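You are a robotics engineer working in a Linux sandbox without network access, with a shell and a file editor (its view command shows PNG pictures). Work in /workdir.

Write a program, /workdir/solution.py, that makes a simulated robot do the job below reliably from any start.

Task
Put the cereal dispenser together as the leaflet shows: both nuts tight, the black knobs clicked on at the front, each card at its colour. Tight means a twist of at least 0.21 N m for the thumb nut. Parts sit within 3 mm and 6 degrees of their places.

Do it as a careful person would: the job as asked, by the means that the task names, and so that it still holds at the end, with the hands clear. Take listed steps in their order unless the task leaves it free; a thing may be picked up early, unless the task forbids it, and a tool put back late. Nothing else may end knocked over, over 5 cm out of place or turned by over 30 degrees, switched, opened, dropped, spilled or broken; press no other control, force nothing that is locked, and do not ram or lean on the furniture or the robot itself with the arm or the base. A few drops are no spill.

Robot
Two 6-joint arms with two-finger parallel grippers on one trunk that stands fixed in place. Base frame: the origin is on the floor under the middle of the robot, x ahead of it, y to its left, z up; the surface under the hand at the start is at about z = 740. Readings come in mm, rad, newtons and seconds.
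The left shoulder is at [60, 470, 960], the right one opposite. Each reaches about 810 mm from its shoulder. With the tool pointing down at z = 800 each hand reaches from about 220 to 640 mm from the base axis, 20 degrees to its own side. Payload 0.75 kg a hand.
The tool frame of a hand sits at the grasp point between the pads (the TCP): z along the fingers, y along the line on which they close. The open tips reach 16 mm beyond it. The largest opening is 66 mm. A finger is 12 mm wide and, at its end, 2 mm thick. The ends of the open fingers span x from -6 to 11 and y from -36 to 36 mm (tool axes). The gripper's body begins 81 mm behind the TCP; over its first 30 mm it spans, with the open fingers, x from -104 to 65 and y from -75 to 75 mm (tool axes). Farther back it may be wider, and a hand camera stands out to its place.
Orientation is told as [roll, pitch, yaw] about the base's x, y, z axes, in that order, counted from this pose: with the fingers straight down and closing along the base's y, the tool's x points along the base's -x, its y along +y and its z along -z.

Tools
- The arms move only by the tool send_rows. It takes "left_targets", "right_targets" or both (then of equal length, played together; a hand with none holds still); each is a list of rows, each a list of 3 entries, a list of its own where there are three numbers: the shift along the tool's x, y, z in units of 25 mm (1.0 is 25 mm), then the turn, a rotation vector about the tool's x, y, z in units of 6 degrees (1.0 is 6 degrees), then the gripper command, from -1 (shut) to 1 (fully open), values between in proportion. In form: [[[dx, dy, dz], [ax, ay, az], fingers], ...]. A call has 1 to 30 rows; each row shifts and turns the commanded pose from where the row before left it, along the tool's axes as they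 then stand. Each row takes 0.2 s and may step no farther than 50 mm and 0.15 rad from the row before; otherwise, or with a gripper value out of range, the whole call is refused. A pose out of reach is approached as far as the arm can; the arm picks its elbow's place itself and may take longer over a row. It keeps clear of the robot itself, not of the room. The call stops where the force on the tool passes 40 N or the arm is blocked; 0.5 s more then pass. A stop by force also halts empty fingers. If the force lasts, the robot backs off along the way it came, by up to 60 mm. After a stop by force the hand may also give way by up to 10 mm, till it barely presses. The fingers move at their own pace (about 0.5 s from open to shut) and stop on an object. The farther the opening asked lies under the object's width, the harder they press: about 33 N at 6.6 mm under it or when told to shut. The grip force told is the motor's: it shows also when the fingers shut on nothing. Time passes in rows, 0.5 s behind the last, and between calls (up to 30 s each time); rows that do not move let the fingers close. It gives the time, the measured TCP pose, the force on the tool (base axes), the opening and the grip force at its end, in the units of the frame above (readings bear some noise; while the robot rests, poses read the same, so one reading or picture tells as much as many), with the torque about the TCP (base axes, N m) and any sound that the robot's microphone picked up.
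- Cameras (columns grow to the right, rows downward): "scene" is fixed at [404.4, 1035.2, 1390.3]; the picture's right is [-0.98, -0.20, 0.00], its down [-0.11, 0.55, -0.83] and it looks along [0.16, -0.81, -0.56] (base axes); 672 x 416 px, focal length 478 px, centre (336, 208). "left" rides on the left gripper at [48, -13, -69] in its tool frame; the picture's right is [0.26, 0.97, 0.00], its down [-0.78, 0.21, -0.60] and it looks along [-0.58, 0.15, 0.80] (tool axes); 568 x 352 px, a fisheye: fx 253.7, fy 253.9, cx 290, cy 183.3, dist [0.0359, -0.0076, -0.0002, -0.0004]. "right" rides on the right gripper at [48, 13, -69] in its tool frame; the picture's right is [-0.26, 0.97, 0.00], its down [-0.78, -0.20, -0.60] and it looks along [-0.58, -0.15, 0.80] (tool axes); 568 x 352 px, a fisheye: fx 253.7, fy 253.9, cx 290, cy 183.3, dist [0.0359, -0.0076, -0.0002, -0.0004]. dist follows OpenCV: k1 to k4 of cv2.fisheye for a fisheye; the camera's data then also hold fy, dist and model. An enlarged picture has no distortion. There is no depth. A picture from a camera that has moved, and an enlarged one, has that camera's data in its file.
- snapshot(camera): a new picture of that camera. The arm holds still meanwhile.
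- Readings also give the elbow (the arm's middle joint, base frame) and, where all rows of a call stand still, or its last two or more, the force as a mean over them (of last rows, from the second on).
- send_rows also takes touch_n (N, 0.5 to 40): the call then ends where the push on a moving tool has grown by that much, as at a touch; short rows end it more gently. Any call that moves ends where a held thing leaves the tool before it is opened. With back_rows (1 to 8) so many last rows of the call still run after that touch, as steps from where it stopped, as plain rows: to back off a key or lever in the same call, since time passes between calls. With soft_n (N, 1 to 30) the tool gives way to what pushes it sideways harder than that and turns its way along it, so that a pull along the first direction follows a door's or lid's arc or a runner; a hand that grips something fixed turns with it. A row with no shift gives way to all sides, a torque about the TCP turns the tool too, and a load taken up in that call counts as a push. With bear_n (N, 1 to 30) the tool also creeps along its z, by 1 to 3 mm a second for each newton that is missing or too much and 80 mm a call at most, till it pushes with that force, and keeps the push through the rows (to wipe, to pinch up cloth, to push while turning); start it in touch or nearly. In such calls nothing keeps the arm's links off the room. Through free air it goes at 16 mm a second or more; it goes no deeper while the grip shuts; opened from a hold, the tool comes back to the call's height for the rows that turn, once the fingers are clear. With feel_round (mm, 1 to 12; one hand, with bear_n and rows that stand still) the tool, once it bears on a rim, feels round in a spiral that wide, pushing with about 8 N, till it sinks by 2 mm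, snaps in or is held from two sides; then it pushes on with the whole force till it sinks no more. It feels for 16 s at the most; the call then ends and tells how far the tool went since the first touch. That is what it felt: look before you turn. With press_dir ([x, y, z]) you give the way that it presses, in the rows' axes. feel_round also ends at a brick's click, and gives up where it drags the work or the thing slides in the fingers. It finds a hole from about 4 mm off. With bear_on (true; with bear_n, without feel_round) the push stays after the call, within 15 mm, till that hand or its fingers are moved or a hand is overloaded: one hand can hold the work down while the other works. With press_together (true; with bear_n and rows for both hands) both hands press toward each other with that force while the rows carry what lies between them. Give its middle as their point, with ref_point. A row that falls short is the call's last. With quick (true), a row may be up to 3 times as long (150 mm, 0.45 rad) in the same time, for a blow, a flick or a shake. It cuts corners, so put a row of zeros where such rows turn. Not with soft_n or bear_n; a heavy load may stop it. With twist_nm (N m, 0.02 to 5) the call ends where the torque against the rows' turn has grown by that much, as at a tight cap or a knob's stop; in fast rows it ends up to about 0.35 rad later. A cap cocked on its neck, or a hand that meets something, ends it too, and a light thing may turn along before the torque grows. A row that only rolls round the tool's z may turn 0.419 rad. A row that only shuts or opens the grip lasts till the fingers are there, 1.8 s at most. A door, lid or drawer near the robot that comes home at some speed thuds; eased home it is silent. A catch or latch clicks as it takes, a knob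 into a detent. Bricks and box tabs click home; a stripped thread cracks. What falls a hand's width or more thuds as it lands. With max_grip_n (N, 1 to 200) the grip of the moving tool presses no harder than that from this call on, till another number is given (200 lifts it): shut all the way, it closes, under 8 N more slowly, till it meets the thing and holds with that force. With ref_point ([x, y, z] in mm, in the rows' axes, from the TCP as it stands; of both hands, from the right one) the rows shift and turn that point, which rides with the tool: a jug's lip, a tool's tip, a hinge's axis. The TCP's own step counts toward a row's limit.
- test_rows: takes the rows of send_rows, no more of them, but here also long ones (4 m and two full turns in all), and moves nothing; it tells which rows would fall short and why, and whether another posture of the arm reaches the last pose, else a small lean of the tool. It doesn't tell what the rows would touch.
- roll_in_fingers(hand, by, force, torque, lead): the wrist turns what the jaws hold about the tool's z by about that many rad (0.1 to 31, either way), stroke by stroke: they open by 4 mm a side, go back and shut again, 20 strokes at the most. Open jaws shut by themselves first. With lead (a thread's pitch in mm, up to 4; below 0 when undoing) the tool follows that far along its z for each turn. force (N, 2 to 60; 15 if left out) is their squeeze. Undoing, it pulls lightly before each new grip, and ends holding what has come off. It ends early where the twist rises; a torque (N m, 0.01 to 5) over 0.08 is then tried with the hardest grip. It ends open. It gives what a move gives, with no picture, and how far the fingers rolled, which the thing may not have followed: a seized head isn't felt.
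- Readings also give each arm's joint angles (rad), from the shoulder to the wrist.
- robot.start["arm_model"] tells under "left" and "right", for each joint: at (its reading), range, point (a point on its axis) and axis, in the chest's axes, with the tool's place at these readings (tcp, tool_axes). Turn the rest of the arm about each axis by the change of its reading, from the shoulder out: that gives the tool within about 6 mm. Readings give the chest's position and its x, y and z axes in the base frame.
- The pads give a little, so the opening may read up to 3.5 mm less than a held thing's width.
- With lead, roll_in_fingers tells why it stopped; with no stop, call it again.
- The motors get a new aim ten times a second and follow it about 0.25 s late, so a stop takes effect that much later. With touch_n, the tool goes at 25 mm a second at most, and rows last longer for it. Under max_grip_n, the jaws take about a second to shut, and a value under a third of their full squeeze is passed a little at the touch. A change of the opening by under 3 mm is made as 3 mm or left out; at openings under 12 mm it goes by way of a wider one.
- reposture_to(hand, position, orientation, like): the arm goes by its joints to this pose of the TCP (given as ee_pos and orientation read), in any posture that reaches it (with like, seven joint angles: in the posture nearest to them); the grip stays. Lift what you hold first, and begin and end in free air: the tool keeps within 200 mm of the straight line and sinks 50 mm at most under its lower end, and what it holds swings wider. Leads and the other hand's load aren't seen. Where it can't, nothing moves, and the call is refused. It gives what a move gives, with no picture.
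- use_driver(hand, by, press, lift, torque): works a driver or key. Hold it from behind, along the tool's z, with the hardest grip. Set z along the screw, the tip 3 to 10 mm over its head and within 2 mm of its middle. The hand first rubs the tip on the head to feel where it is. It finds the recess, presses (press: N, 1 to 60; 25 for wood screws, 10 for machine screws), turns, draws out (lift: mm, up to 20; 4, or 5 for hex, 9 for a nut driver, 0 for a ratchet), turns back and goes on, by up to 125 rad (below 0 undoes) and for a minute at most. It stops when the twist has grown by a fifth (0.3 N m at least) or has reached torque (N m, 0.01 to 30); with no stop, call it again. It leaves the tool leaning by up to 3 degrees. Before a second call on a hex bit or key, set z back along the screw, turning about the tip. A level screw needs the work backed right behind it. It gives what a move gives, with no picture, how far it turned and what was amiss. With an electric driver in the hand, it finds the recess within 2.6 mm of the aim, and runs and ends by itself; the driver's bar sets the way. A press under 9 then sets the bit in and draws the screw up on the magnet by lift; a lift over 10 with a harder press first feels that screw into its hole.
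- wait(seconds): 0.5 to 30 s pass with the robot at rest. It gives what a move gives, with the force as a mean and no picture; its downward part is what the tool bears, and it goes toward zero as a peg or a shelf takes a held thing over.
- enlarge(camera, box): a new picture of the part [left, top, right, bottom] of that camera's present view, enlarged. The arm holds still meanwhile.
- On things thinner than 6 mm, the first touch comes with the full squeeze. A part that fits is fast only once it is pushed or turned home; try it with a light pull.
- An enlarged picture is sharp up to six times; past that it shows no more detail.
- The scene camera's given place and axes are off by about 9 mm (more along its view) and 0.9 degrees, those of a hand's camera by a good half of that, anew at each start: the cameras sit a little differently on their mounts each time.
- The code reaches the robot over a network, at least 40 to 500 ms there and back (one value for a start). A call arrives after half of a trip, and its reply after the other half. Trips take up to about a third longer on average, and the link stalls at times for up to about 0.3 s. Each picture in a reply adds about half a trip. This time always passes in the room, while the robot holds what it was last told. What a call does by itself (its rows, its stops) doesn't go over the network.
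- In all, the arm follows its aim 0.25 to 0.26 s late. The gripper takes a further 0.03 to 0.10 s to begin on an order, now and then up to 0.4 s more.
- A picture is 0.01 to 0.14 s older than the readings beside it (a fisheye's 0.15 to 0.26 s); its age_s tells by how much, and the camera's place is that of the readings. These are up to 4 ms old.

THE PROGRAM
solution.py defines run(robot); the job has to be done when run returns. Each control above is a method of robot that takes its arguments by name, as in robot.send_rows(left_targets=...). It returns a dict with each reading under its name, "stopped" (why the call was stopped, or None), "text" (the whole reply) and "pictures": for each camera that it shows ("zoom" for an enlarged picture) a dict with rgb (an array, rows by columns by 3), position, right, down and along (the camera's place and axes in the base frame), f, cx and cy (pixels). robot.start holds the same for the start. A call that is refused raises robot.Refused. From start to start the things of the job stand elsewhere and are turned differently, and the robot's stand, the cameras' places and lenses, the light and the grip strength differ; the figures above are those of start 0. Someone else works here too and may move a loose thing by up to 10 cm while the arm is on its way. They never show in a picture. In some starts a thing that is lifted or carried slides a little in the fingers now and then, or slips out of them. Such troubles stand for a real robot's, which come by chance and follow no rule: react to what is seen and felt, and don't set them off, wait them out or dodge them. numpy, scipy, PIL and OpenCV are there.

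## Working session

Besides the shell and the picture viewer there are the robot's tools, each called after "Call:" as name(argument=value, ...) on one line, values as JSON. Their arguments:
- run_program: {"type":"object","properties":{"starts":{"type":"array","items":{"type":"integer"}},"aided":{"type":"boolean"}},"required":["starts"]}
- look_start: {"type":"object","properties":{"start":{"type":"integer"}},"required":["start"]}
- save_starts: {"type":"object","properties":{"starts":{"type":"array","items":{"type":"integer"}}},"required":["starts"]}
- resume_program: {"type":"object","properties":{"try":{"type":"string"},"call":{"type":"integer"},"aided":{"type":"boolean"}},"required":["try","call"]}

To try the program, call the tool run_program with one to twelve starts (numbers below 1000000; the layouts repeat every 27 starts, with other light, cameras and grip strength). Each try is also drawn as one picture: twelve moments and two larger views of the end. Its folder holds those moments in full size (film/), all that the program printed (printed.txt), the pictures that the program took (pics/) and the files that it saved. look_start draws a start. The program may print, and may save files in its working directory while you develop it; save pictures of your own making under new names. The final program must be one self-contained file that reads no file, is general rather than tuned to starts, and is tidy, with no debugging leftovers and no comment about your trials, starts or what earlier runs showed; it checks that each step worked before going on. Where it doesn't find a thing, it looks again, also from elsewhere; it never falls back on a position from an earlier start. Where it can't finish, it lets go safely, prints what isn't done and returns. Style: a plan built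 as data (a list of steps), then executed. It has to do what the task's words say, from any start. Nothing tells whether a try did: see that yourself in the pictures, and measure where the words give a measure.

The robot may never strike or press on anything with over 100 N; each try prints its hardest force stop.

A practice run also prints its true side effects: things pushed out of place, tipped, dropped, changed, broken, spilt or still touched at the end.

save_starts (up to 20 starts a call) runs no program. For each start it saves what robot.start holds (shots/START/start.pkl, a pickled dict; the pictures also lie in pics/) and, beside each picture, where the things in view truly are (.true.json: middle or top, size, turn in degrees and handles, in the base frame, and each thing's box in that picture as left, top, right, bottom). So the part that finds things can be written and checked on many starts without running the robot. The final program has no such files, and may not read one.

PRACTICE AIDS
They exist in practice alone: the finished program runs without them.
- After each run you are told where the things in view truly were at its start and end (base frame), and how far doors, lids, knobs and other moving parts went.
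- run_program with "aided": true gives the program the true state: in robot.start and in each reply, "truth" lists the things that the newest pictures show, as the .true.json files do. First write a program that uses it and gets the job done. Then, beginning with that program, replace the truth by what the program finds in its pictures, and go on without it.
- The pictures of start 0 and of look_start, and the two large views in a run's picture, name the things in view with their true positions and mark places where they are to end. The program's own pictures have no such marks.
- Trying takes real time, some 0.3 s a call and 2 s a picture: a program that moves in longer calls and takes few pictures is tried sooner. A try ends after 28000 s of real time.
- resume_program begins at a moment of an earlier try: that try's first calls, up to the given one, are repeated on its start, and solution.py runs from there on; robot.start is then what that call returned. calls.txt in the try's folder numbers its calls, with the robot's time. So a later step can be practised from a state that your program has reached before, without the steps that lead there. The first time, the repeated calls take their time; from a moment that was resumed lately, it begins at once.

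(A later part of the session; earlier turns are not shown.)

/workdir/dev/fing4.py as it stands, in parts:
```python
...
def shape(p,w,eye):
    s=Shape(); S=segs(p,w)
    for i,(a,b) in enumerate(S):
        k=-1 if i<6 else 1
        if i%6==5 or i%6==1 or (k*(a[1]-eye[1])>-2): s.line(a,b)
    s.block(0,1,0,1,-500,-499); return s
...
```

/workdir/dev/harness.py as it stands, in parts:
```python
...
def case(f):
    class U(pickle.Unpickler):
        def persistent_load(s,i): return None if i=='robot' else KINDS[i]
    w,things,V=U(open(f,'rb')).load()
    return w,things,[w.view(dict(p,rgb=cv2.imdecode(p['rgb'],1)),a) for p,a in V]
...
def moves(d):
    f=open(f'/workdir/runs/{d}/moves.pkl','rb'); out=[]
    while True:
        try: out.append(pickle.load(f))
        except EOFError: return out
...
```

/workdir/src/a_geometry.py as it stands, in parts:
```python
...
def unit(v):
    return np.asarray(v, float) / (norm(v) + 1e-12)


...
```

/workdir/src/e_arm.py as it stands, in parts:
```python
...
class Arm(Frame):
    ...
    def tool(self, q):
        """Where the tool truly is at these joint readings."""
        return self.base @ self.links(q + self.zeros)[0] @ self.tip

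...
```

```bash
cd /workdir; W=260 dev/lg 025_start36 '.' | grep -v 'dragging\|in hand\|fingers\|bridge (l|r)' | sed -n '8,50p'; W=260 dev/lg 025_start32 '.' | grep -v 'dragging\|in hand\|fingers' | head -50
```

```text
[45 82s] drags (1, ([458., -101., -178.]), ['bridge', 'pan', 'nut']) (-1, ([412., -32., -137.]), ['bridge', 'pan', 'nut']) (-1, ([378., -7., -115.]), ['bridge', 'pan', 'nut']) (1, ([424., -12., -91.]), ['bridge', 'pan', 'hopper', 'nut'])
[45 82s] aside bridge ((3.5), 'left', 10, ([496., 328.]))
[54 116s] gripped bridge left tilt 10 miss 2.0 width 58.2 of 59 31.2
[64 130s] drags (1, ([458., -101., -178.]), ['pan', 'nut']) (-1, ([412., -32., -137.]), ['pan', 'nut']) (-1, ([378., -7., -115.]), ['pan', 'nut']) (1, ([424., -12., -91.]), ['pan', 'hopper', 'nut'])
[64 130s] aside pan ((3.2), 'right', 0, ([448., -424.]))
[71 144s] gripped pan right tilt 0 miss 0.4 width 54.6 of 55 30.8
[81 158s] drags (1, ([458., -100., -178.]), ['nut']) (-1, ([413., -31., -137.]), ['nut']) (-1, ([378., -7., -115.]), ['nut']) (1, ([424., -12., -91.]), ['hopper', 'nut'])
[81 158s] aside nut ((1.7), 'right', 0, ([368., -568.]))
[88 171s] gripped nut right tilt 0 miss 0.2 width 25.9 of 28 31.3
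[98 184s] drags (1, ([458., -100., -178.]), []) (-1, ([413., -31., -137.]), []) (-1, ([378., -7., -115.]), []) (1, ([424., -12., -91.]), ['hopper'])
[109 204s] gripped stand right tilt 40 miss 0.7 width 17.6 of 18 30.4
[109 204s] drag 1 right 14 [627.82 -98.06 -177.11] [458.24 -100.29 -178.14]
[112 209s] CALL send_rows stopped in row 5 (right hand): the held thing left the tool; the commanded pose is now the measured one | right joints allow a turn about the tool's z of: [1.222, -4.887] stopped in row 5 (right hand): the held thing left the tool; th
[113 210s] let go [-0.4 -0.1 -0.3 -0. 0.2 -0.1]
[121 221s] found again stand [600. -105.] 0.62
[121 221s] dragged to [600.42 -105.18] -177.7 hand said [553.01 -91.06] -177.7
[121 221s] drags (1, ([431., -108., -178.]), []) (-1, ([390., 3., -122.]), []) (1, ([438., -27., -93.]), ['hopper']) (-1, ([431., -0., -89.]), ['hopper'])
[131 238s] gripped stand right tilt 40 miss 0.7 width 17.6 of 18 30.8
[131 238s] drag 1 right 14 [600.42 -105.18 -176.81] [430.91 -107.76 -177.99]
[134 243s] CALL send_rows stopped in row 4 (right hand): the held thing left the tool; the commanded pose is now the measured one | right joints allow a turn about the tool's z of: [1.047, -4.887] stopped in row 4 (right hand): the held thing left the tool; th
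[135 244s] let go [-0.2 -0.1 -0.2 0. 0. -0. ]
[143 255s] found again stand [568. -117.] 0.67
[143 255s] dragged to [568.65 -116.84] -178.8 hand said [521.95 -104.55] -178.1
[143 255s] drags (1, ([399., -118., -178.]), []) (-1, ([415., -31., -140.]), []) (-1, ([377., -6., -116.]), []) (1, ([424., -12., -91.]), ['hopper'])
[151 270s] gripped stand right tilt 40 miss 1.6 width 17.6 of 18 31.3
[151 270s] drag 1 right 14 [568.65 -116.84 -177.86] [398.89 -118.22 -178.49]
[154 275s] CALL send_rows stopped in row 6 (right hand): the held thing left the tool; the commanded pose is now the measured one | right joints allow a turn about the tool's z of: [0.873, -5.061] stopped in row 6 (right hand): the held thing left the tool; th
[155 276s] let go [-0. 0. -0. -0. -0. 0.]
[163 288s] found again stand [516. -130.] 0.66
[163 288s] dragged to [516.28 -129.76] 179.6 hand said [485. -113.41] -179.2
[163 288s] drags (1, ([416., -129., 179.]), []) (-1, ([431., -43., 218.]), []) (-1, ([389., 2., 249.]), []) (1, ([423., -12., 268.]), ['hopper'])
[175 312s] gripped stand left tilt 40 miss 1.0 width 17.6 of 18 30.4
[175 312s] drag 1 left 14 [516.28 -129.76 178.63] [416.22 -129.41 178.78]
[179 321s] CALL send_rows stopped in row 8 (left hand): the held thing left the tool; the commanded pose is now the measured one | left joints allow a turn about the tool's z of: [0.175, -0.349] stopped in row 8 (left hand): the held thing left the tool; the c
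[180 322s] let go [0.7 0.5 -0.1 0. 0.1 0.2]
[206 354s] TROUBLE stand within reach the stand was not found again
[208 359s] TROUBLE stand within reach no way was found to bring the stand within reach
[210 361s] TROUBLE stand within reach no way was found to bring the stand within reach
[212 363s] TROUBLE stand within reach no way was found to bring the stand within reach
[214 365s] TROUBLE stand within reach no way was found to bring the stand within reach
[216 367s] TROUBLE stand within reach no way was found to bring the stand within reach
[216 367s] FAILED 1 stand within reach
[216 367s] END bri[496,326,0,150] sta[377,-140,0,180] chu[396,281,0,-4] rac[352,-354,0,-83] whe[370,-238,0,-79] lid[532,432,0,69] lid[637,-428,0,69] chu[482,-525,0,160] whe[345,208,0,-93] pan[447,-427,0,45] lea[721,233,0,-82] hop[563,-245,0,87] hop[576,159,0,5
== 025_start32
[0 0s] STEP 0 finding the parts
[12 16s] bridge left 0.72
[29 56s] bridge right 0.71
[43 91s] leaflet 0.41 [629.74 339.68]
[67 184s] TROUBLE finding the parts not found: stand
[81 200s] bridge left 0.71
[98 240s] bridge right 0.73
[112 275s] leaflet 0.45 [629.27 339.55]
[112 275s] bri[352,-56,0,95] lid[509,396,0,49] sta[569,-29,0,24] lid[597,-389,0,34] chu[327,298,0,169] rac[438,-417,0,-106] whe[350,143,0,-88] pan[256,-67,0,88] chu[328,-311,0,107] whe[332,-237,0,-90] lea[629,340,0,-93] hop[529,169,0,19] hop[546,-231,0,67] kno
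[112 275s] STEP 1 stand within reach
[112 275s] drags (-1, ([534., 10., -0.]), ['bridge']) (-1, ([493., 106., -39.]), ['bridge', 'wheel', 'hopper', 'knob']) (1, ([422., 12., -89.]), ['bridge', 'wheel', 'hopper', 'knob'])
[112 275s] aside bridge ((5.2), 'left', 20, ([368., 424.]))
[122 311s] gripped bridge left tilt 20 miss 1.3 width 58.1 of 59 33.4
[133 328s] drags (-1, ([534., 10., -0.]), []) (-1, ([493., 106., -39.]), ['wheel', 'hopper', 'knob']) (1, ([422., 12., -89.]), ['wheel', 'hopper', 'knob'])
[142 348s] gripped stand left tilt 40 miss 0.3 width 17.4 of 18 32.8
[142 348s] drag -1 left 14 [569.25 -29.39 23.92] [533.61 9.72 -0.24]
[149 363s] let go [-0.1 -0.1 0. -0. -0.1 -0.1]
[152 366s] dragged to [533.29 17.18] 4.4 hand said [532.65 10.17] -0.7
[152 366s] drags (-1, ([497., 109., -35.]), ['wheel', 'hopper', 'knob']) (1, ([425., 11., -87.]), ['wheel', 'hopper', 'knob'])
[152 366s] aside hopper None
[152 366s] aside wheel ((1.8), 'left', 0, ([448., 536.]))
[161 384s] gripped wheel left tilt 0 miss 1.5 width 23.7 of 24.6 33.0
[170 400s] drags (-1, ([497., 109., -35.]), ['hopper', 'knob']) (1, ([425., 11., -87.]), ['hopper', 'knob'])
[170 400s] aside hopper None
[170 400s] aside knob ((0.7), 'left', 0, ([256., 216.]))
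[178 417s] gripped knob left tilt 0 miss 0.3 width 31.8 of 32.4 32.7
[187 431s] drags (-1, ([497., 108., -35.]), ['hopper']) (1, ([425., 11., -87.]), ['hopper'])
[187 431s] aside hopper None
[187 431s] TROUBLE stand within reach no way was found to bring the stand within reach
[189 435s] drags (-1, ([497., 108., -35.]), ['hopper']) (1, ([425., 11., -87.]), ['hopper'])
[189 435s] aside hopper None
[189 435s] TROUBLE stand within reach no way was found to bring the stand within reach
[191 439s] drags (-1, ([497., 108., -35.]), ['hopper']) (1, ([425., 11., -87.]), ['hopper'])
[191 439s] aside hopper None
[191 439s] TROUBLE stand within reach no way was found to bring the stand within reach
[193 442s] drags (-1, ([497., 108., -35.]), ['hopper']) (1, ([425., 11., -87.]), ['hopper'])
[193 442s] aside hopper None
[193 442s] TROUBLE stand within reach no way was found to bring the stand within reach
[195 446s] drags (-1, ([497., 108., -35.]), ['hopper']) (1, ([425., 11., -87.]), ['hopper'])
[195 446s] aside hopper None
[195 446s] TROUBLE stand within reach no way was found to bring the stand within reach
[197 450s] drags (-1, ([497., 108., -35.]), ['hopper']) (1, ([425., 11., -87.]), ['hopper'])
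[197 450s] aside hopper None
[197 450s] TROUBLE stand within reach no way was found to bring the stand within reach
[197 450s] FAILED 1 stand within reach
[197 450s] END bri[372,422,0,120] lid[509,396,0,49] sta[533,17,0,4] lid[597,-390,0,34] chu[327,298,0,169] rac[438,-417,0,-106] whe[448,534,0,-90] pan[256,-67,0,88] chu[328,-311,0,107] whe[332,-238,0,-90] lea[629,340,0,-93] hop[529,168,0,19] hop[546,-232,0,67] 
```

```bash
cd /workdir; sed -n '/^\[109 /,/^\[135 /p' runs/025_start36/log.txt | cut -c1-220 | grep -v CREEP | head -24; sed -n '/^\[175 /,/^\[206 /p' runs/025_start36/log.txt | cut -c1-220| grep -v CREEP; grep -h -A12 '\] drag ' runs/025_start{38,28,33,46}/log.txt | grep -E 'drag |left the|dragged' | sed -E 's/ +/ /g' | cut -c1-130
```

```text
[109 204s 207w] gripped stand right tilt 40 miss 0.7 width 17.6 of 18 30.4
[109 204s 207w] drag 1 right 14 [ 627.82  -98.06 -177.11] [ 458.24 -100.29 -178.14]
[110 205s 208w]   dragging [-0.7 -0.2 -5.5 -0.3  0.2  0.2] [-0. -9.  1.  7.  3. -5.] [ 14.5  10.8 -14.3] 17.6
[111 207s 211w]   dragging [ 7.8 -9.4 -2.2 -0.3  0.  -1.2] [ 18. -14.   3.   8.   1.  -5.] [ 17.2   9.1 -13.8] 17.6
[112 209s 212w] CALL send_rows stopped in row 5 (right hand): the held thing left the tool; the commanded pose is now the measured one | right joints allow a turn about the tool's z of: [1.222, -4.887] stopped in row 5 (
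[113 210s 213w]   let go [-0.4 -0.1 -0.3 -0.   0.2 -0.1]
[116 214s 217w] . see stand all 0.46 0.17 [  1.7 -15.6   0.5   0.1  -0.1  -0.2] sceneZ 0.53 0.18/405 [ 1.  -1.1  0.  -0.   0.   0.2] right 0.36 0.13/337 [-0.5 -0.2  0.8  0.1 -0.1  0.1]
[121 221s 223w] . candidates stand 0.35/0.62@[ 600. -105.] 0.21/0.39@[ 659. -103.] 0.22/0.35@[ 539. -108.]
[121 221s 223w] found again stand [ 600. -105.] 0.62
[121 221s 223w] dragged to [ 600.42 -105.18] -177.7 hand said [553.01 -91.06] -177.7
[121 221s 223w] drags (1, array([ 431., -108., -178.]), []) (-1, array([ 390.,    3., -122.]), []) (1, array([438., -27., -93.]), ['hopper']) (-1, array([431.,  -0., -89.]), ['hopper'])
[124 226s 228w] . see stand all 0.73 0.72 [ 0.1  0.3  0.2 -0.1  0.2 -0.2] right 0.73 0.70/286 [ 0.4 -0.1  0.2 -0.1  0.1 -0.2] sceneZ 0.75 0.73/359 [-0.5  0.  -0.1 -0.   0.   0.1]
[131 238s 235w] gripped stand right tilt 40 miss 0.7 width 17.6 of 18 30.8
[131 238s 235w] drag 1 right 14 [ 600.42 -105.18 -176.81] [ 430.91 -107.76 -177.99]
[132 239s 236w]   dragging [ 0.5  1.4 -3.5  0.   0.2 -0.1] [-0. -9.  8. -2.  0.  0.] [ 12.6  16.8 -14. ] 17.6
[133 241s 239w]   dragging [ 6.9 -4.6  2.1 -0.3 -0.5  0.1] [12. -7.  7. 10.  4.  4.] [ 17.3  10.3 -12.1] 17.6
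[134 243s 240w] CALL send_rows stopped in row 4 (right hand): the held thing left the tool; the commanded pose is now the measured one | right joints allow a turn about the tool's z of: [1.047, -4.887] stopped in row 4 (
[135 244s 241w]   let go [-0.2 -0.1 -0.2  0.   0.  -0. ]
[175 312s 298w] gripped stand left tilt 40 miss 1.0 width 17.6 of 18 30.4
[175 312s 298w] drag 1 left 14 [ 516.28 -129.76  178.63] [ 416.22 -129.41  178.78]
[176 314s 300w]   dragging [-0.1  0.2 -0.8 -0.2  0.1  0.3] [-0.  0. -3.  2.  4. -6.] [ 0.9 -2.8 -1.4] 17.6
[177 316s 302w]   dragging [23.9 13.3 -2.4  0.2 -0.2  2. ] [31. -3. -4.  5.  7. -4.] [10.9 -1.7 -2.4] 17.6
[178 318s 305w]   dragging [20.5 13.3 -3.4  0.7 -0.1  2. ] [ 59.  -3. -12.  17.   6. -12.] [ 21.2 -10.   -4.1] 17.9
[179 321s 308w] CALL send_rows stopped in row 8 (left hand): the held thing left the tool; the commanded pose is now the measured one | left joints allow a turn about the tool's z of: [0.175, -0.349] stopped in row 8 (le
[180 322s 310w]   let go [ 0.7  0.5 -0.1  0.   0.1  0.2]
[183 326s 313w] . see stand all 0.42 0.11 [-0.7 11.4  0.2 -0.1  0.   3.7] sceneZ 0.47 0.11/365 [ 0.3  0.1  0.1 -0.  -0.   0. ] left 0.36 0.08/230 [ 0.5  0.3  0.5 -0.  -0.1  0. ]
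[189 339s 324w] . candidates stand 0.19/0.15@[404. -83.] 0.16/0.13@[404. -25.]
[192 343s 328w] . candidates stand 0.20/0.19@[404. -65.]
[195 350s 334w] . candidates stand 0.20/0.21@[404. -65.]
[206 354s 342w] . candidates stand 0.23/0.06@[ 705. -556.]
[110 217s 218w] drag -1 right 14 [ 647.43 -171.65 -22.02] [516.34 -27.51 -44.79]
[123 239s 243w] dragged to [529.24 -27.57] -33.6 hand said [515.38 -25.77] -45.6
[130 253s 252w] drag 1 right 14 [529.24 -27.57 -33.44] [491.11 -54.88 -58.03]
[140 271s 271w] dragged to [492.2 -62.32] -55.0 hand said [484.82 -60.52] -57.5
[169 323s 317w] drag -1 left 14 [492.18 -62.28 -54.74] [473.7 14.44 -66.1 ]
[179 339s 336w] dragged to [482.49 19.98] -62.3 hand said [475.36 16.44] -66.5
[187 360s 351w] drag 1 right 14 [482.49 19.98 -61.97] [431.69 0.26 -90.31]
[197 379s 371w] dragged to [425.92 -1.71] -88.3 hand said [427.41 0.93] -90.5
[75 160s 163w] drag -1 left 14 [536.71 -72.24 -89.99] [475.06 -9.2 -65.47]
[86 178s 182w] dragged to [477.16 -7.78] -67.2 hand said [475.8 -8.13] -65.6
[130 254s 245w] drag 1 right 14 [477.24 -7.68 -66.88] [431.2 0.19 -90.08]
[140 270s 262w] dragged to [427.82 -5.23] -88.0 hand said [427.82 -1.67] -90.4
[77 152s 162w] drag -1 right 14 [ 602.02 -125.67 -28.36] [523.02 -64.68 -34.1 ]
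[86 168s 179w] dragged to [530.33 -66.82] -25.9 hand said [519.58 -63.38] -34.3
[95 184s 191w] drag 1 right 14 [530.33 -66.82 -25.75] [485.81 -90.43 -50.16]
[105 201s 211w] dragged to [485.05 -98.92] -47.3 hand said [484.39 -93.75] -50.2
[111 211s 220w] drag 1 right 14 [485.05 -98.92 -47.01] [ 519.81 -135.05 -46.57]
[120 224s 234w] dragged to [ 508.77 -127.99] -51.7 hand said [ 520.47 -141.43] -47.1
[163 299s 298w] drag -1 right 14 [ 508.71 -127.79 -51.37] [472.77 -9.8 -66.53]
[177 321s 324w] dragged to [480.65 -26.96] -57.0 hand said [470.25 -7.99] -66.9
[185 335s 335w] drag 1 right 14 [480.65 -26.96 -56.71] [425.9 -50.72 -87.66]
[196 353s 356w] dragged to [419.19 -54.93] -85.3 hand said [422.36 -50.48] -88.5
[204 369s 369w] drag -1 left 14 [419.19 -54.93 -84.9 ] [427.86 0.36 -90.51]
[213 381s 383w] dragged to [433.04 -11.72] -89.0 hand said [429.42 0.74] -90.7
[89 183s 187w] drag 1 right 14 [588.89 41.57 174.72] [425.66 6.47 188.51]
[92 189s 193w] CALL send_rows stopped in row 5 (right hand): the held thing left the tool; the commanded pose is now the measured 
[102 208s 208w] dragged to [563.07 27.04] -179.9 hand said [509.02 35.46] -176.5
[111 230s 225w] drag 1 right 14 [ 563.07 27.04 -178.97] [ 399.4 -13.27 -167.43]
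[114 236s 231w] CALL send_rows stopped in row 5 (right hand): the held thing left the tool; the commanded pose is now the measured
[124 254s 244w] dragged to [535.68 11.84] -176.7 hand said [480.88 20.49] -172.4
[133 271s 256w] drag 1 left 14 [ 535.68 11.84 -175.82] [ 439.27 -12.13 -169.14]
[143 286s 271w] dragged to [442.09 -16.31] -177.2 hand said [436.95 -15.94] -170.6
[167 336s 313w] drag 1 left 14 [ 442.12 -16.34 -176.24] [ 402.14 -35.31 -168.58]
[176 349s 328w] dragged to [407.23 -34.35] -174.4 hand said [400.76 -36.32] -170.3
[185 366s 341w] drag -1 left 14 [ 407.23 -34.35 -173.48] [ 380.09 53.13 -128.72]
[195 383s 362w] dragged to [378.87 35. ] -144.1 hand said [375.38 28.15] -140.0
[205 398s 373w] drag -1 left 14 [ 378.87 35. -143.35] [ 373.73 59.39 -131.68]
[214 412s 390w] dragged to [369.81 59.89] -133.5 hand said [369.23 58.06] -132.6
[222 429s 402w] drag 1 left 14 [ 369.81 59.89 -132.84] [ 381.21 37.43 -120.58]
[231 443s 415w] dragged to [385.88 41.01] -123.4 hand said [381.2 41.7] -121.2
[242 468s 432w] drag 1 right 14 [ 385.88 41.01 -122.79] [433.35 -11.51 -91.06]
[253 486s 449w] dragged to [445.87 -12.78] -96.8 hand said [432.99 -14.25] -91.4
[261 501s 460w] drag -1 left 14 [445.87 -12.78 -96.31] [432.17 -0.33 -88.55]
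[269 512s 471w] dragged to [430.19 -0.53] -89.3 hand said [426.47 -0.88] -89.2
```

View /workdir/runs/025_start36/film.png

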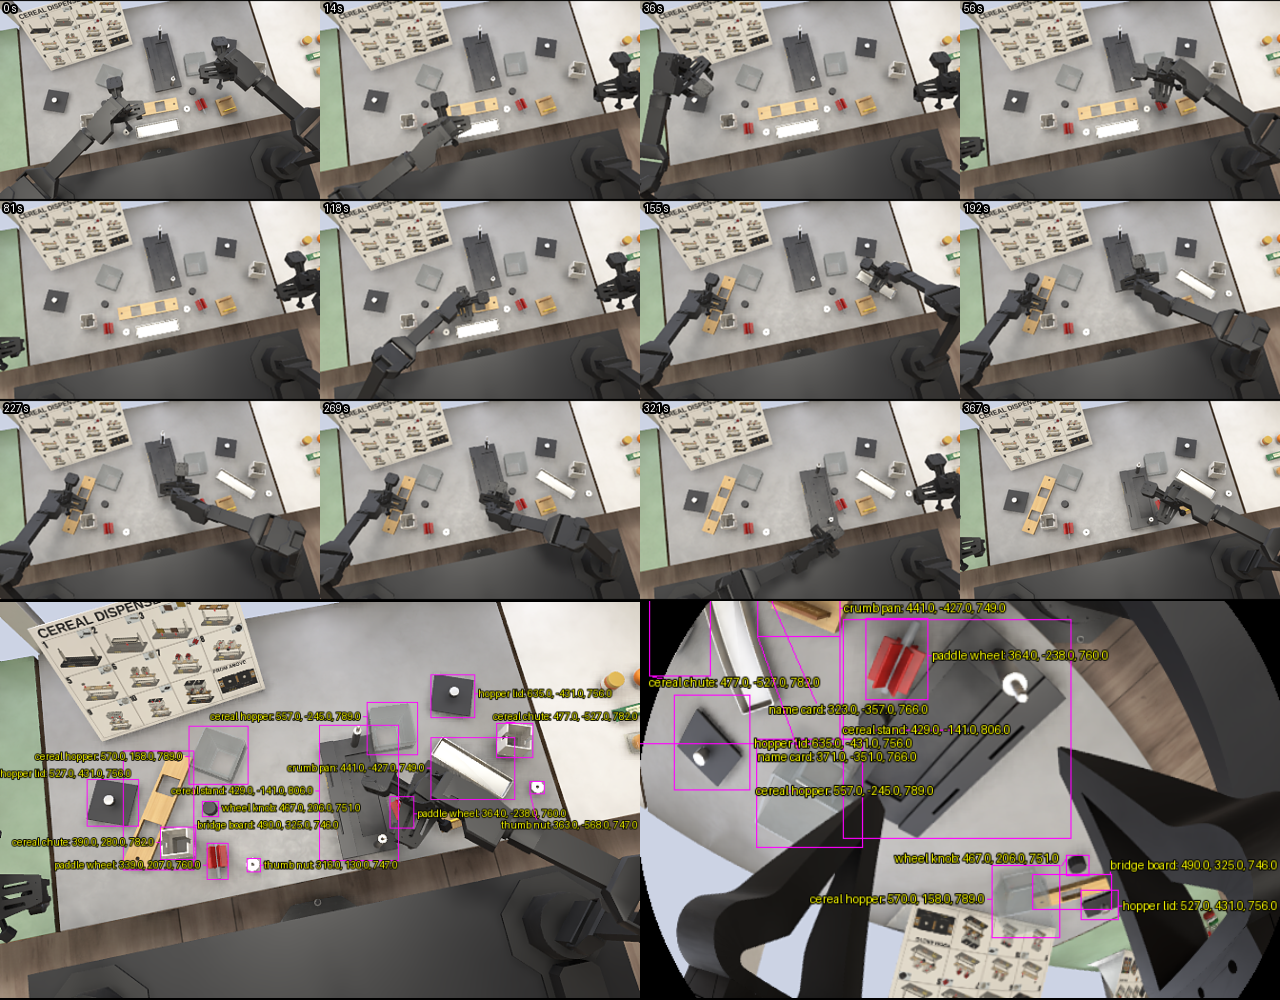

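```bash
cd /workdir/dev; cat > /tmp/d1.py <<'E'
from harness import *
for d in sorted(glob.glob('/workdir/runs/02[05]_*')):
    d=os.path.basename(d); ms=moves(d); w=case(sorted(glob.glob(f'/workdir/runs/{d}/case*'))[0])[0]
    cur=[]
    for m in ms+[dict(by=[])]:
        if 'drag' in m['by'] and 'follow' in m['by'] and m['by'][-2]=='drag': cur.append(m)
        elif cur:
            arm=getattr(w,cur[0]['side']); T0=arm.tool(cur[0]['q0']); T1=arm.tool(cur[min(2,len(cur)-1)]['goal']); u=unit((T1-T0)[:3,3]*[1,1,0])
            print(d,cur[0]['n'],arm.side,'pull in tool',(u@T0[:3,:3]).round(2),'slip' if any(m['stopped'] for m in cur) else '', [round(float(m['force']@-u)) for m in cur])
            cur=[]
E
PYTHONPATH=. python3 /tmp/d1.py; W=200 ./lg 025_start33 '.' | sed -n '/STEP 2/,$p' | head -60
```

```text
[213 381s] STEP 2 crumb pan in its recess
[213 381s] ways pan 20 (0.7, 'left', 20, ([453., -11.])) None
[223 401s] gripped pan left tilt 20 miss 0.7 width 54.9 of 55 27.6
[225 402s] in hand pan [-2.4 1. -0. -0.1 -0.5 0.2] [0.55]
[230 412s] in hand pan [-1. 1.1 -4.7 -0.4 -1.8 0.4] [0.59 0.54]
[230 412s] check fit pan [3.54 -0.26 28.74 -0.05 1.4 -0.18]
[234 415s] in hand pan [-0.9 1.1 -4.5 -0.8 -1.9 0.6] [0.64 0.55]
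[234 415s] check fit pan [1.31 -0.93 12.25 -0.77 -0.39 -0.22]
[240 423s] poised [0. 0.] 1.6 [-0.24 -1.06 14.47 -0.35 0.19 -0.11]
[241 424s] lowered [1.73 0.22 4.13 0.07 -0.31 -0.1 ] [-9.4 9.2 3.7]
[242 425s] lowered [1.72 0.28 4.05 0.21 -0.4 -0.06] [-15.5 15.9 6.3]
[245 425s] in hand pan [-1.9 1. -6.2 0.7 -0.5 -0.4] [0.68 0.66]
[245 425s] check fit pan [1.85 1.23 5.1 2.1 -1.8 0.44]
[252 435s] poised [-0.44 0.41] 0.3 [-1.59 -0.87 12.21 -0.58 0.59 0.06]
[253 436s] lowered [-0.4 0.4 6.32 -0.19 0.23 0.22] [-6.7 6.4 7.3]
[254 437s] lowered [-0.4 0.4 6.32 -0.19 0.23 0.22] [-6.5 6.5 7.4]
[261 446s] poised [0.07 -0.85] 0.9 [-0.17 -1.77 11.12 -1.1 0.58 -0.11]
[262 447s] lowered [0.46 -0.94 6.7 -0.81 0.49 -0.11] [-0.3 -0.5 4.9]
[263 448s] lowered [0.38 -0.93 6.71 -0.82 0.5 -0.11] [-10. 11.8 6. ]
[267 449s] in hand pan [-3.3 1. -5.7 1. -0.3 -0.6] [0.63 0.39]
[267 449s] check fit pan [-2.84 -2.39 13. -0.98 0.89 0.01]
[269 452s] poised [0.63 0.82] 0.4 [-1.07 -0.28 12.38 -0.4 0.4 -0.06]
[270 454s] lowered [-0.17 0.89 6.33 -0.1 0.15 -0.08] [-13.6 14.3 6. ]
[271 455s] lowered [-0.17 0.89 6.33 -0.1 0.15 -0.08] [-12.9 14.7 5.5]
[278 463s] poised [-1.18 -0.21] 0.6 [-3.51 -2.23 14.85 -0.71 0.79 0.03]
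[279 465s] lowered [-1.81 -0.86 6.6 -0.25 0.4 0.15] [-7.2 7.8 5. ]
[280 466s] lowered [-1.8 -0.86 6.47 -0.15 0.33 0.11] [-13.9 14.7 6.9]
[287 474s] poised [1.13 -0.72] 0.5 [0.11 -1.42 12.22 -0.23 -0.16 -0.03]
[288 476s] lowered [1.21 -1.19 6.31 -0.19 -0.42 -0.07] [-8.1 7.6 7. ]
[289 477s] lowered [1.22 -1.28 6.32 -0.2 -0.41 -0.06] [-11.6 11.6 6.7]
[293 478s] in hand pan [-1.7 0.9 -6.4 0.9 -0.2 -0.4] [0.63 0.49]
[293 478s] check fit pan [1.04 -2.93 13.38 -0.78 0.11 -0.27]
[294 480s] poised [-0.38 1.42] 0.3 [-2. 0.28 13.82 -0.38 0.41 0.01]
[295 481s] lowered [-0.66 1.2 6.95 -0.25 0.19 0.02] [-10. 9.9 3.3]
[296 482s] lowered [-0.64 1.22 6.8 -0.14 0.13 0.09] [-14.1 14.1 5.4]
[303 491s] poised [-0.73 -1.41] 1.6 [-2.82 -1.38 11.42 -0.68 1.28 -0.15]
[304 492s] lowered [-2.36 -0.67 6.99 -0.34 1.29 -0.05] [4.2 -3.8 6.7]
[305 493s] lowered [-2.36 -0.67 6.99 -0.34 1.29 -0.05] [-0.7 1.7 7.7]
[309 498s] poised [1.59 0.58] 0.3 [0.85 -0.07 10.52 -0.17 0.4 -0.1 ]
[310 500s] lowered [1.82 0.59 6.64 0.1 0.17 -0.06] [-13.3 13.3 5.3]
[311 501s] lowered [1.82 0.59 6.64 0.1 0.17 -0.06] [-14.5 14.5 5.5]
[315 502s] in hand pan [-3.5 0.9 -5.6 1.1 0.1 -0.4] [0.65 0.4 ]
[315 502s] check fit pan [-2.3 -0.5 12.2 -0.13 0.39 -0.17]
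[320 509s] poised [-1.66 0.69] 0.3 [-2.3 0.34 9.92 -0.46 0.16 -0. ]
[321 510s] lowered [-1.6 1.13 7.03 -0.21 0.01 0. ] [-4.3 4.7 5.8]
[322 511s] lowered [-1.64 1.23 6.89 -0.05 0. 0.02] [-15.7 14.1 5.8]
[325 515s] poised [0.8 -1.72] 0.2 [-0.47 -2.93 12.47 -0.21 0.4 -0.11]
[326 516s] lowered [1.42 -1.28 5.93 0.24 -0.09 -0.11] [-3.1 4.7 4.9]
[327 518s] lowered [1.42 -1.28 5.93 0.24 -0.09 -0.11] [-4.1 3.4 4.6]
[334 526s] poised [0.59 1.9 ] 1.0 [-0.5 1.53 12.8 0.32 -0.03 0.01]
[335 527s] lowered [1.32 2.98 6.36 0.74 -0.54 0.03] [-7.5 8.2 5.9]
[336 528s] lowered [1.32 2.98 6.36 0.74 -0.54 0.03] [-7. 7.3 4.5]
[340 530s] in hand pan [-1.5 0.9 -6.7 1.2 -0.1 -0.5] [0.68 0.56]
[340 530s] check fit pan [3.5 1.99 9.55 0.66 -0.48 -0.18]
[346 538s] poised [-1.8 -1.04] 0.5 [-2.94 -2.31 11.73 -0.92 0.79 0.09]
[347 539s] lowered [-1.78 -1.04 7.59 -0.5 0.46 -0.01] [-13.5 13.3 4.9]
[348 540s] lowered [-1.79 -1.13 7.47 -0.35 0.57 0.11] [-7.8 8.2 6.5]
[354 548s] poised [2.11 -0.46] 0.3 [0.19 -2.34 14.89 -0.32 0.47 0.08]
[355 549s] lowered [2.25 -0.81 7.13 0.15 -0.07 0.1 ] [-8.2 10.3 7.9]
[356 550s] lowered [2.25 -0.81 7.13 0.15 -0.07 0.1 ] [-8.6 9.8 7.1]Traceback (most recent call last):
  File "/tmp/d1.py", line 1, in <module>
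    from harness import *
  File "/workdir/dev/harness.py", line 1, in <module>
    from lib import *
  File "/workdir/dev/lib.py", line 4, in <module>
    exec(compile(open(_f).read(),_f,'exec'))
    ~~~~^^^^^^^^^^^^^^^^^^^^^^^^^^^^^^^^^^^^
  File "/workdir/src/a_geometry.py", line 7, in <module>
    import cv2
ModuleNotFoundError: No module named 'cv2'
```

```bash
cd /workdir/dev; sed -i '1i import sys; sys.path.insert(0,"/workdir/dev")' /tmp/d1.py; python3 /tmp/d1.py; cd ../runs/025_start33; python3 -c "
import cv2,numpy as np
ims=[cv2.imread(f) for f in ['v0245_stand.jpg','v0293_stand.jpg']]
cv2.imwrite('/tmp/a.png',np.vstack(ims))"; grep -E '^\[(245|267|293) ' log.txt | cut -c1-260
```

```text
020_start3 90 right pull in tool [ 0.77 -0.02 -0.64] slip [-5, 17, 1]
020_start3 109 right pull in tool [ 0.71  0.38 -0.6 ] slip [2, 10, 3, 1]
020_start3 132 left pull in tool [ 0.57 -0.67 -0.48]  [16, 23, 20, 5, -1]
020_start3 148 right pull in tool [-0.31  0.91  0.26]  [-13, 14, 19, 27, 8, -8]
020_start3 165 right pull in tool [-0.31 -0.92  0.25]  [16, 15, 14, 13, -4]
020_start3 182 right pull in tool [-0.59 -0.64  0.5 ]  [7, 9, 8, 8, -3]
020_start3 236 right pull in tool [ 0.45  0.81 -0.38]  [1, 0, -4, -5, 7, 10, 10, 12, 12, 14, -3]
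020_start7 157 right pull in tool [ 0.46 -0.8  -0.39]  [11, 27, 24, 22, 20, 20, 17, -11]
020_start7 176 left pull in tool [ 0.77  0.03 -0.64]  [14, 16, 8, 1, 0]
020_start9 111 right pull in tool [ 0.76  0.11 -0.64] slip [13, 15, -3]
020_start9 129 right pull in tool [ 0.76  0.09 -0.64] slip [11, 16, -3]
020_start9 148 right pull in tool [ 0.08  0.99 -0.08]  [-7, 10, 13, 15, 18, 21, 18, -7]
020_start9 173 left pull in tool [-0.72  0.34  0.6 ]  [-9, -3, 1, 13, 16, 18, -8, 6]
025_start28 76 left pull in tool [ 0.75  0.25 -0.62]  [12, 20, 21, 20, 19, 15, -4]
025_start28 131 right pull in tool [ 0.76 -0.11 -0.64]  [14, 15, 9, 13, 6, 3]
025_start32 143 left pull in tool [ 0.74 -0.26 -0.62]  [11, 22, 20, 20, 12, -5]
025_start33 78 right pull in tool [-0.55  0.69  0.47]  [3, 10, 11, 9, 8, -1]
025_start33 96 right pull in tool [ 0.71 -0.37 -0.59]  [15, 26, 23, 21, 24, 7]
025_start33 112 right pull in tool [-0.65 -0.53  0.54]  [-3, 13, 13, 5, 0]
025_start33 164 right pull in tool [-0.74  0.27  0.62]  [-8, 19, 17, 18, 26, 26, 5]
025_start33 186 right pull in tool [ 0.73 -0.31 -0.61]  [9, 16, 19, 12, 15, -1, 3]
025_start33 205 left pull in tool [ 0.65  0.52 -0.55]  [4, 10, 10, 9, -4]
025_start36 110 right pull in tool [ 0.77  0.1  -0.63] slip [14, 16, -1]
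025_start36 132 right pull in tool [ 0.75 -0.23 -0.62] slip [13, 17, -1]
025_start36 152 right pull in tool [ 0.69 -0.44 -0.58] slip [13, 15, 0]
025_start36 176 left pull in tool [ 0.32 -0.91 -0.26] slip [1, 11, 20, 0]
025_start38 111 right pull in tool [-0.72  0.35  0.59]  [1, 8, 5, 4, 11, 11, 14, 1, 2]
025_start38 131 right pull in tool [ 0.74 -0.26 -0.62]  [-18, 26, 17, 24, -1, 14]
025_start38 170 left pull in tool [-0.36  0.89  0.3 ]  [26, 23, 21, 20, 18, 0]
025_start38 188 right pull in tool [ 0.72 -0.34 -0.6 ]  [-7, 22, 20, 19, 20, 19, -11]
025_start46 90 right pull in tool [ 0.76 -0.12 -0.64] slip [9, 25, -2]
025_start46 112 right pull in tool [ 0.76 -0.03 -0.65] slip [10, 22, 0]
025_start46 134 left pull in tool [-0.45 -0.81  0.38]  [4, 14, 10, 10, 5, 3]
025_start46 168 left pull in tool [-0.74 -0.27  0.62]  [-4, 4, 3, -1, -3]
025_start46 186 left pull in tool [ 0.65  0.54 -0.54] slip [31, 21, 22, 26, 29, -20]
025_start46 206 left pull in tool [ 0.36  0.88 -0.3 ]  [5, 17, 15, 4, 2]
025_start46 223 left pull in tool [-0.45  0.81  0.37]  [-16, 20, 18, 10, -5]
025_start46 243 right pull in tool [-0.77  0.11  0.63]  [2, 2, 2, 1, 1, 0, 7]
025_start46 262 left pull in tool [ 0.67  0.49 -0.56]  [17, 19, 14, -8]
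[245 425s 426w] CREEP left 0.42 0.06 0.237
[245 425s 426w] . see stand all 0.67 0.61 [-0.2 -0.1  0.3  0.2 -0.2  0. ] left 0.85 0.70/120 [ 0.2  0.2  0.7  0.1 -0.  -0.1] sceneZ 0.73 0.69/327 [ 0.2 -0.1  0.1 -0.  -0.   0.1] rightZ 0.72 0.69/440 [-0.2 -0.1 -0.3 -0.   0.   0.1]
[245 425s 426w] . see pan all 0.64 0.61 [-0.6 -0.3  1.8  1.4  1.7  0.2] left 0.62 0.57/260 [-0.3 -0.7  1.2 -0.1  0.8  0.5] sceneZ 0.81 0.78/169 [-0.4  0.5 -0.1 -0.  -0.6 -0.1] rightZ 0.70 0.69/233 [-0.2  0.3 -0.5  0.2  1.  -0.2]
[245 425s 426w] in hand pan [-1.9  1.  -6.2  0.7 -0.5 -0.4] [0.68 0.66]
[245 425s 427w] check fit pan [ 1.85  1.23  5.1   2.1  -1.8   0.44]
[267 449s 450w] . see stand all 0.64 0.57 [-0.  -0.1  0.3  0.   0.   0. ] left 0.50 0.43/140 [-0.   0.1  0.8  0.  -0.  -0.2] sceneZ 0.73 0.71/340 [ 0.3 -0.   0.1 -0.  -0.   0.1] rightZ 0.70 0.65/462 [-0.1 -0.  -0.  -0.  -0.   0.1]
[267 449s 450w] . see pan all 0.51 0.47 [-0.7  0.4  1.   0.2  0.7  0.2] left 0.54 0.52/286 [-0.  -1.9 -0.7 -0.1 -0.3 -0.1] sceneZ 0.57 0.54/211 [-0.1 -0.3 -0.1  0.1 -0.5  0. ] rightZ 0.52 0.17/286 [ 0.7 -0.1  0.5  0.2  0.7  0.1]
[267 449s 450w] in hand pan [-3.3  1.  -5.7  1.  -0.3 -0.6] [0.63 0.39]
[267 449s 450w] check fit pan [-2.84 -2.39 13.   -0.98  0.89  0.01]
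[267 449s 450w] . poise 2.7 5.1 [ 0.  0. -0. -2. 14.  4.]
[293 478s 478w] CREEP left 0.51 0.15 0.226
[293 478s 479w] . see stand all 0.68 0.62 [ 0.1  0.1 -0.  -0.  -0.   0. ] left 0.55 0.46/156 [ 0.1  0.5 -0.1  0.1 -0.  -0.1] sceneZ 0.73 0.70/362 [ 0.  -0.2  0.  -0.  -0.   0. ] rightZ 0.71 0.65/463 [-0.1  0.1  0.  -0.  -0.   0.1]
[293 478s 479w] . see pan all 0.52 0.47 [-0.9  1.8  1.   0.3  0.5 -0.3] left 0.55 0.52/287 [-0.  -1.5 -0.7 -0.1 -0.7  0.1] sceneZ 0.59 0.51/210 [-0.3  2.  -0.  -0.1 -0.7 -0.1] rightZ 0.53 0.46/289 [ 0.4  0.6  0.5  0.2  0.8 -0.1]
[293 478s 479w] in hand pan [-1.7  0.9 -6.4  0.9 -0.2 -0.4] [0.63 0.49]
[293 478s 479w] check fit pan [ 1.04 -2.93 13.38 -0.78  0.11 -0.27]
[293 478s 479w] . poise 4.22 6.8 [ 5.  0.  0.  8. -2.  7.]
```

View /tmp/a.png

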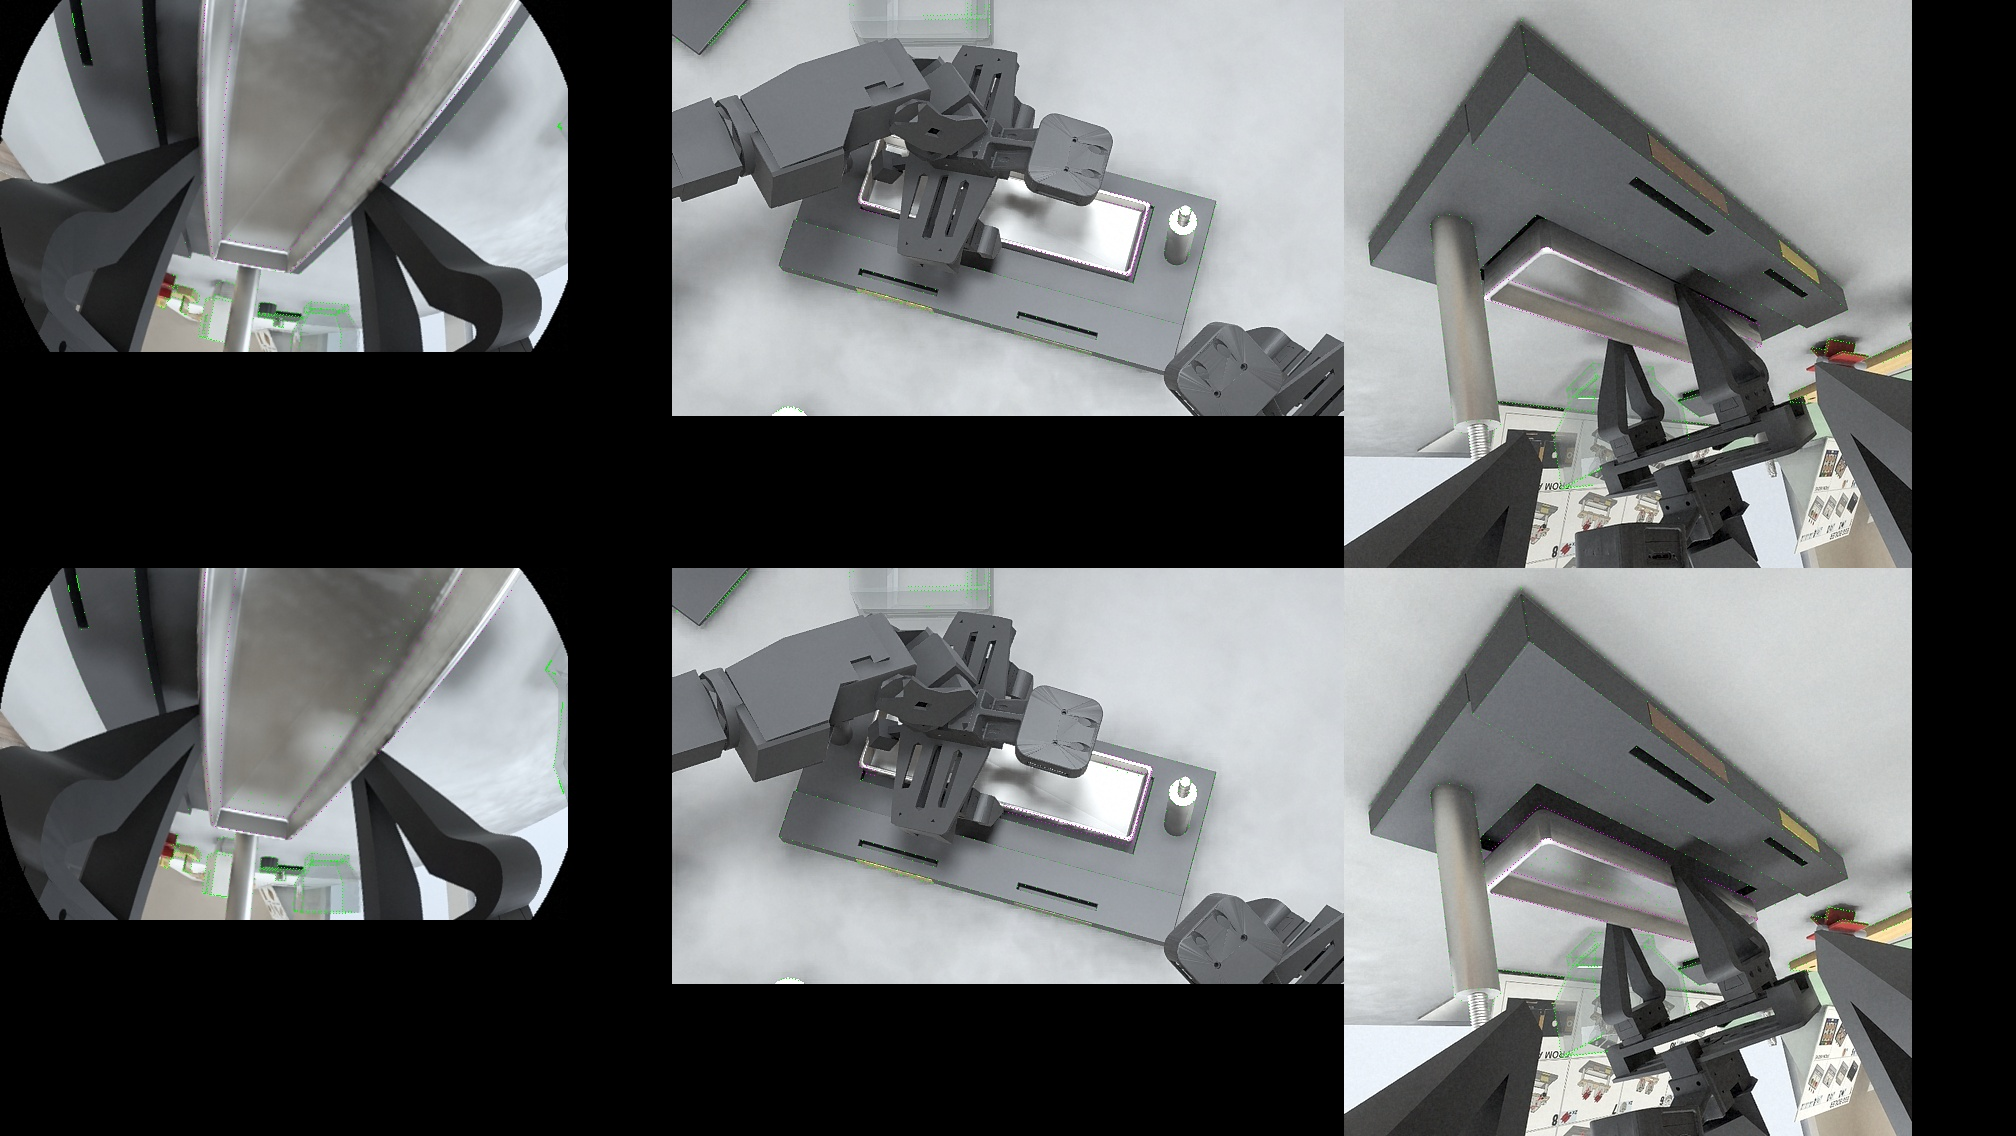

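```bash
cd /workdir/runs/025_start33; grep -E '^\[(21[3-9]|22[0-9]|230) ' log.txt | cut -c1-260; ls v02[123]*; cd ../..; grep -h "in hand" runs/02[05]*/log.txt | grep -v 'pan.*-[4-7]\.' | sed -E 's/.*in hand //; s/\[ */[/g; s/ +/ /g' | awk '{k=$1; x=substr($2,2); if (x*x>4 || $4*$4>6 || $6*$6>9) print}' | head -40; python3 -c "
import cv2,numpy as np,glob
fs=sorted(glob.glob('/workdir/runs/025_start33/v02[12]*_pan.jpg'))
ims=[cv2.imread(f) for f in fs[-2:]]
W=max(i.shape[1] for i in ims)
cv2.imwrite('/tmp/a.png',np.vstack([np.pad(i,((0,0),(0,W-i.shape[1]),(0,0)))[:,:1344] for i in ims]))"
```

```text
[213 381s 383w] . see stand all 0.71 0.70 [  3.6 -12.5  -0.    0.    0.1   1.7] sceneZ 0.69 0.69/315 [-0.  -1.1 -0.1 -0.   0.  -0. ] left 0.72 0.72/378 [-0.   0.  -0.1  0.   0.1 -0. ]
[213 381s 383w] dragged to [433.04 -11.72] -89.0 hand said [429.42   0.74] -90.7
[213 381s 383w] bri[385,375,0,15] sta[433,-12,0,-89] lid[564,270,0,70] lid[573,-542,0,7] chu[309,232,0,1] rac[344,-475,0,-86] chu[449,-329,0,75] whe[416,264,0,-165] whe[325,-351,0,-106] pan[286,-105,0,90] lea[674,234,0,-89] hop[616,-371,0,8] hop[589,90,0,17] k
[213 381s 383w] STEP 2 crumb pan in its recess
[213 381s 383w] ways pan 20 (0.7, 'left', 20, array([453., -11.])) None
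[217 392s 391w] CREEP left 0.46 0.05 0.222
[217 392s 391w] . see pan all 0.57 0.54 [ 2.6 -0.9 -0.8 -0.3 -0.4 -0.1] left 0.57 0.54/257 [ 1.4 -2.  -1.1 -0.  -0.2 -0.2]
[223 401s 397w] gripped pan left tilt 20 miss 0.7 width 54.9 of 55 27.6
[225 402s 400w] CREEP left 0.42 0.12 0.217
[225 402s 400w] . see pan all 0.59 0.56 [ 1.1 -2.   0.9 -0.5 -0.1 -0.2] left 0.60 0.57/291 [ 1.  -1.3  0.3  0.1 -0.  -0. ]
[225 402s 400w] in hand pan [-2.4  1.  -0.  -0.1 -0.5  0.2] [0.55]
[230 412s 411w] . see stand all 0.63 0.59 [ 0.2 -0.1  1.3 -0.1  0.1  0.1] left 0.46 0.36/182 [ 0.  -0.3  1.1 -0.1  0.  -0. ] sceneZ 0.72 0.69/366 [ 0.2 -0.5  0.1 -0.1 -0.   0.1] rightZ 0.68 0.61/486 [0.3 0.6 1.  0.1 0.  0.1]
[230 412s 411w] . see pan all 0.52 0.48 [-0.3  3.   5.6 -0.1  1.1  0.2] left 0.54 0.51/274 [ 0.4 -0.4  0.8 -1.3 -1.1 -0.1] sceneZ 0.64 0.61/210 [ 0.1  1.5 -0.   0.1 -0.7 -0. ] rightZ 0.54 0.53/286 [ 0.6 -0.1  2.4  0.2  0.5 -0.2]
[230 412s 411w] in hand pan [-1.   1.1 -4.7 -0.4 -1.8  0.4] [0.59 0.54]
[230 412s 411w] check fit pan [ 3.54 -0.26 28.74 -0.05  1.4  -0.18]
v0213_stand.jpg
v0217_pan.jpg
v0225_pan.jpg
v0230_stand.jpg
v0234_stand.jpg
pan [-2.1 0.3 2.4 3.3 -0.8 0.1] [0.53]
pan [2.3 0.9 1.5 -0.9 -1.5 0.4] [0.48 0.48]
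pan [5.1 0.7 -2.4 -0.3 -0.6 0.2] [0.53 0.53]
pan [5. 0.6 -3. -0.6 -0.7 0.3] [0.54 0.59]
pan [5.1 0.4 -3.3 -1. -0.7 0.5] [0.59 0.65]
card [-0. -0.2 3.3 -0.3 0.8 0. ] [0.56]
bridge [2.9 -0. 0.7 -0.2 0.3 0. ] [0.76]
bridge [2.9 -0. 1.1 0. 0.3 -0.1] [0.57 0.59]
bridge [2.8 -0. 1.1 0.2 -0.6 -0.1] [0.57 0.62]
pan [2.5 -0.4 1. 1.6 -1.7 -0.4] [0.58]
card [-0.5 0.1 -2.7 0.1 -0.1 0.2] [0.62]
pan [-1.8 0.3 4.4 -2. -0.6 -0.2] [0.59]
bridge [2.7 0.1 -0.1 -0. -0.5 -0.3] [0.75]
bridge [5.3 0. 4. 0.4 -0.8 -0.2] [0.69]
pan [-2.1 -0.1 0.8 1.2 -0.4 0.5] [0.67]
pan [-2.4 -0.1 0.9 1.1 -0.4 0.6] [0.68]
pan [-2.5 0.8 2.1 0.4 -0.3 -0.4] [0.57 0.49]
pan [-2.7 0.9 2.4 0.8 -0.4 -0.5] [0.62 0.49]
pan [-2.6 0.9 2.1 0.8 -0.1 -0.5] [0.69 0.61]
pan [-2.6 0.9 1.1 0.9 0.1 -0.4] [0.7 0.61]
bridge [1.8 -0.1 7.4 0.1 -0. 0.1] [0.64 0.7 ]
bridge [1.7 -0.1 7.5 0.1 -0.5 0.1] [0.63 0.7 ]
bridge [1.7 -0.1 7.1 0.1 -0.3 0.2] [0.63 0.69]
bridge [2.4 0.1 2. 0.1 0.4 -0.2] [0.69]
bridge [2.3 0.1 2.1 0.1 0.5 -0.2] [0.71]
pan [-2.4 1. -0. -0.1 -0.5 0.2] [0.55]
pan [-2. 0.2 -8.1 3.7 2. -0.7] [0.66 0.47]
pan [-1.5 0.3 -8. 4. 0.6 -0.3] [0.68 0.52]
pan [-1.8 0.1 -8.1 3.2 -0.7 -0.7] [0.65 0.49]
pan [-1.8 0.1 -8.2 3.5 -0.3 -0.6] [0.63 0.47]
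pan [-1.4 0.1 -8.4 3.3 -0.6 -0.6] [0.66 0.47]
pan [-1.9 0. -8.1 3.1 -0.3 -0.7] [0.67 0.49]
pan [-2.1 0.1 -8.4 3.1 -0.5 -0.7] [0.65 0.48]
pan [-1.8 0. -8.4 3.2 -0.9 -0.7] [0.59 0.48]
pan [-2.1 0. -8.1 3.1 -0.7 -0.7] [0.65 0.48]
pan [-1.5 0. -8.4 3.2 -0.8 -0.6] [0.61 0.48]
pan [-1.6 -0. -8.4 3.2 -1.9 -0.6] [0.62 0.49]
pan [-2.1 0. -8.2 3.3 -0.7 -0.7] [0.65 0.48]
pan [-1.6 0. -8.7 3.2 -0.6 -0.7] [0.65 0.49]
pan [-1.4 -0. -8.7 3.1 -1. -0.6] [0.69 0.54]
```

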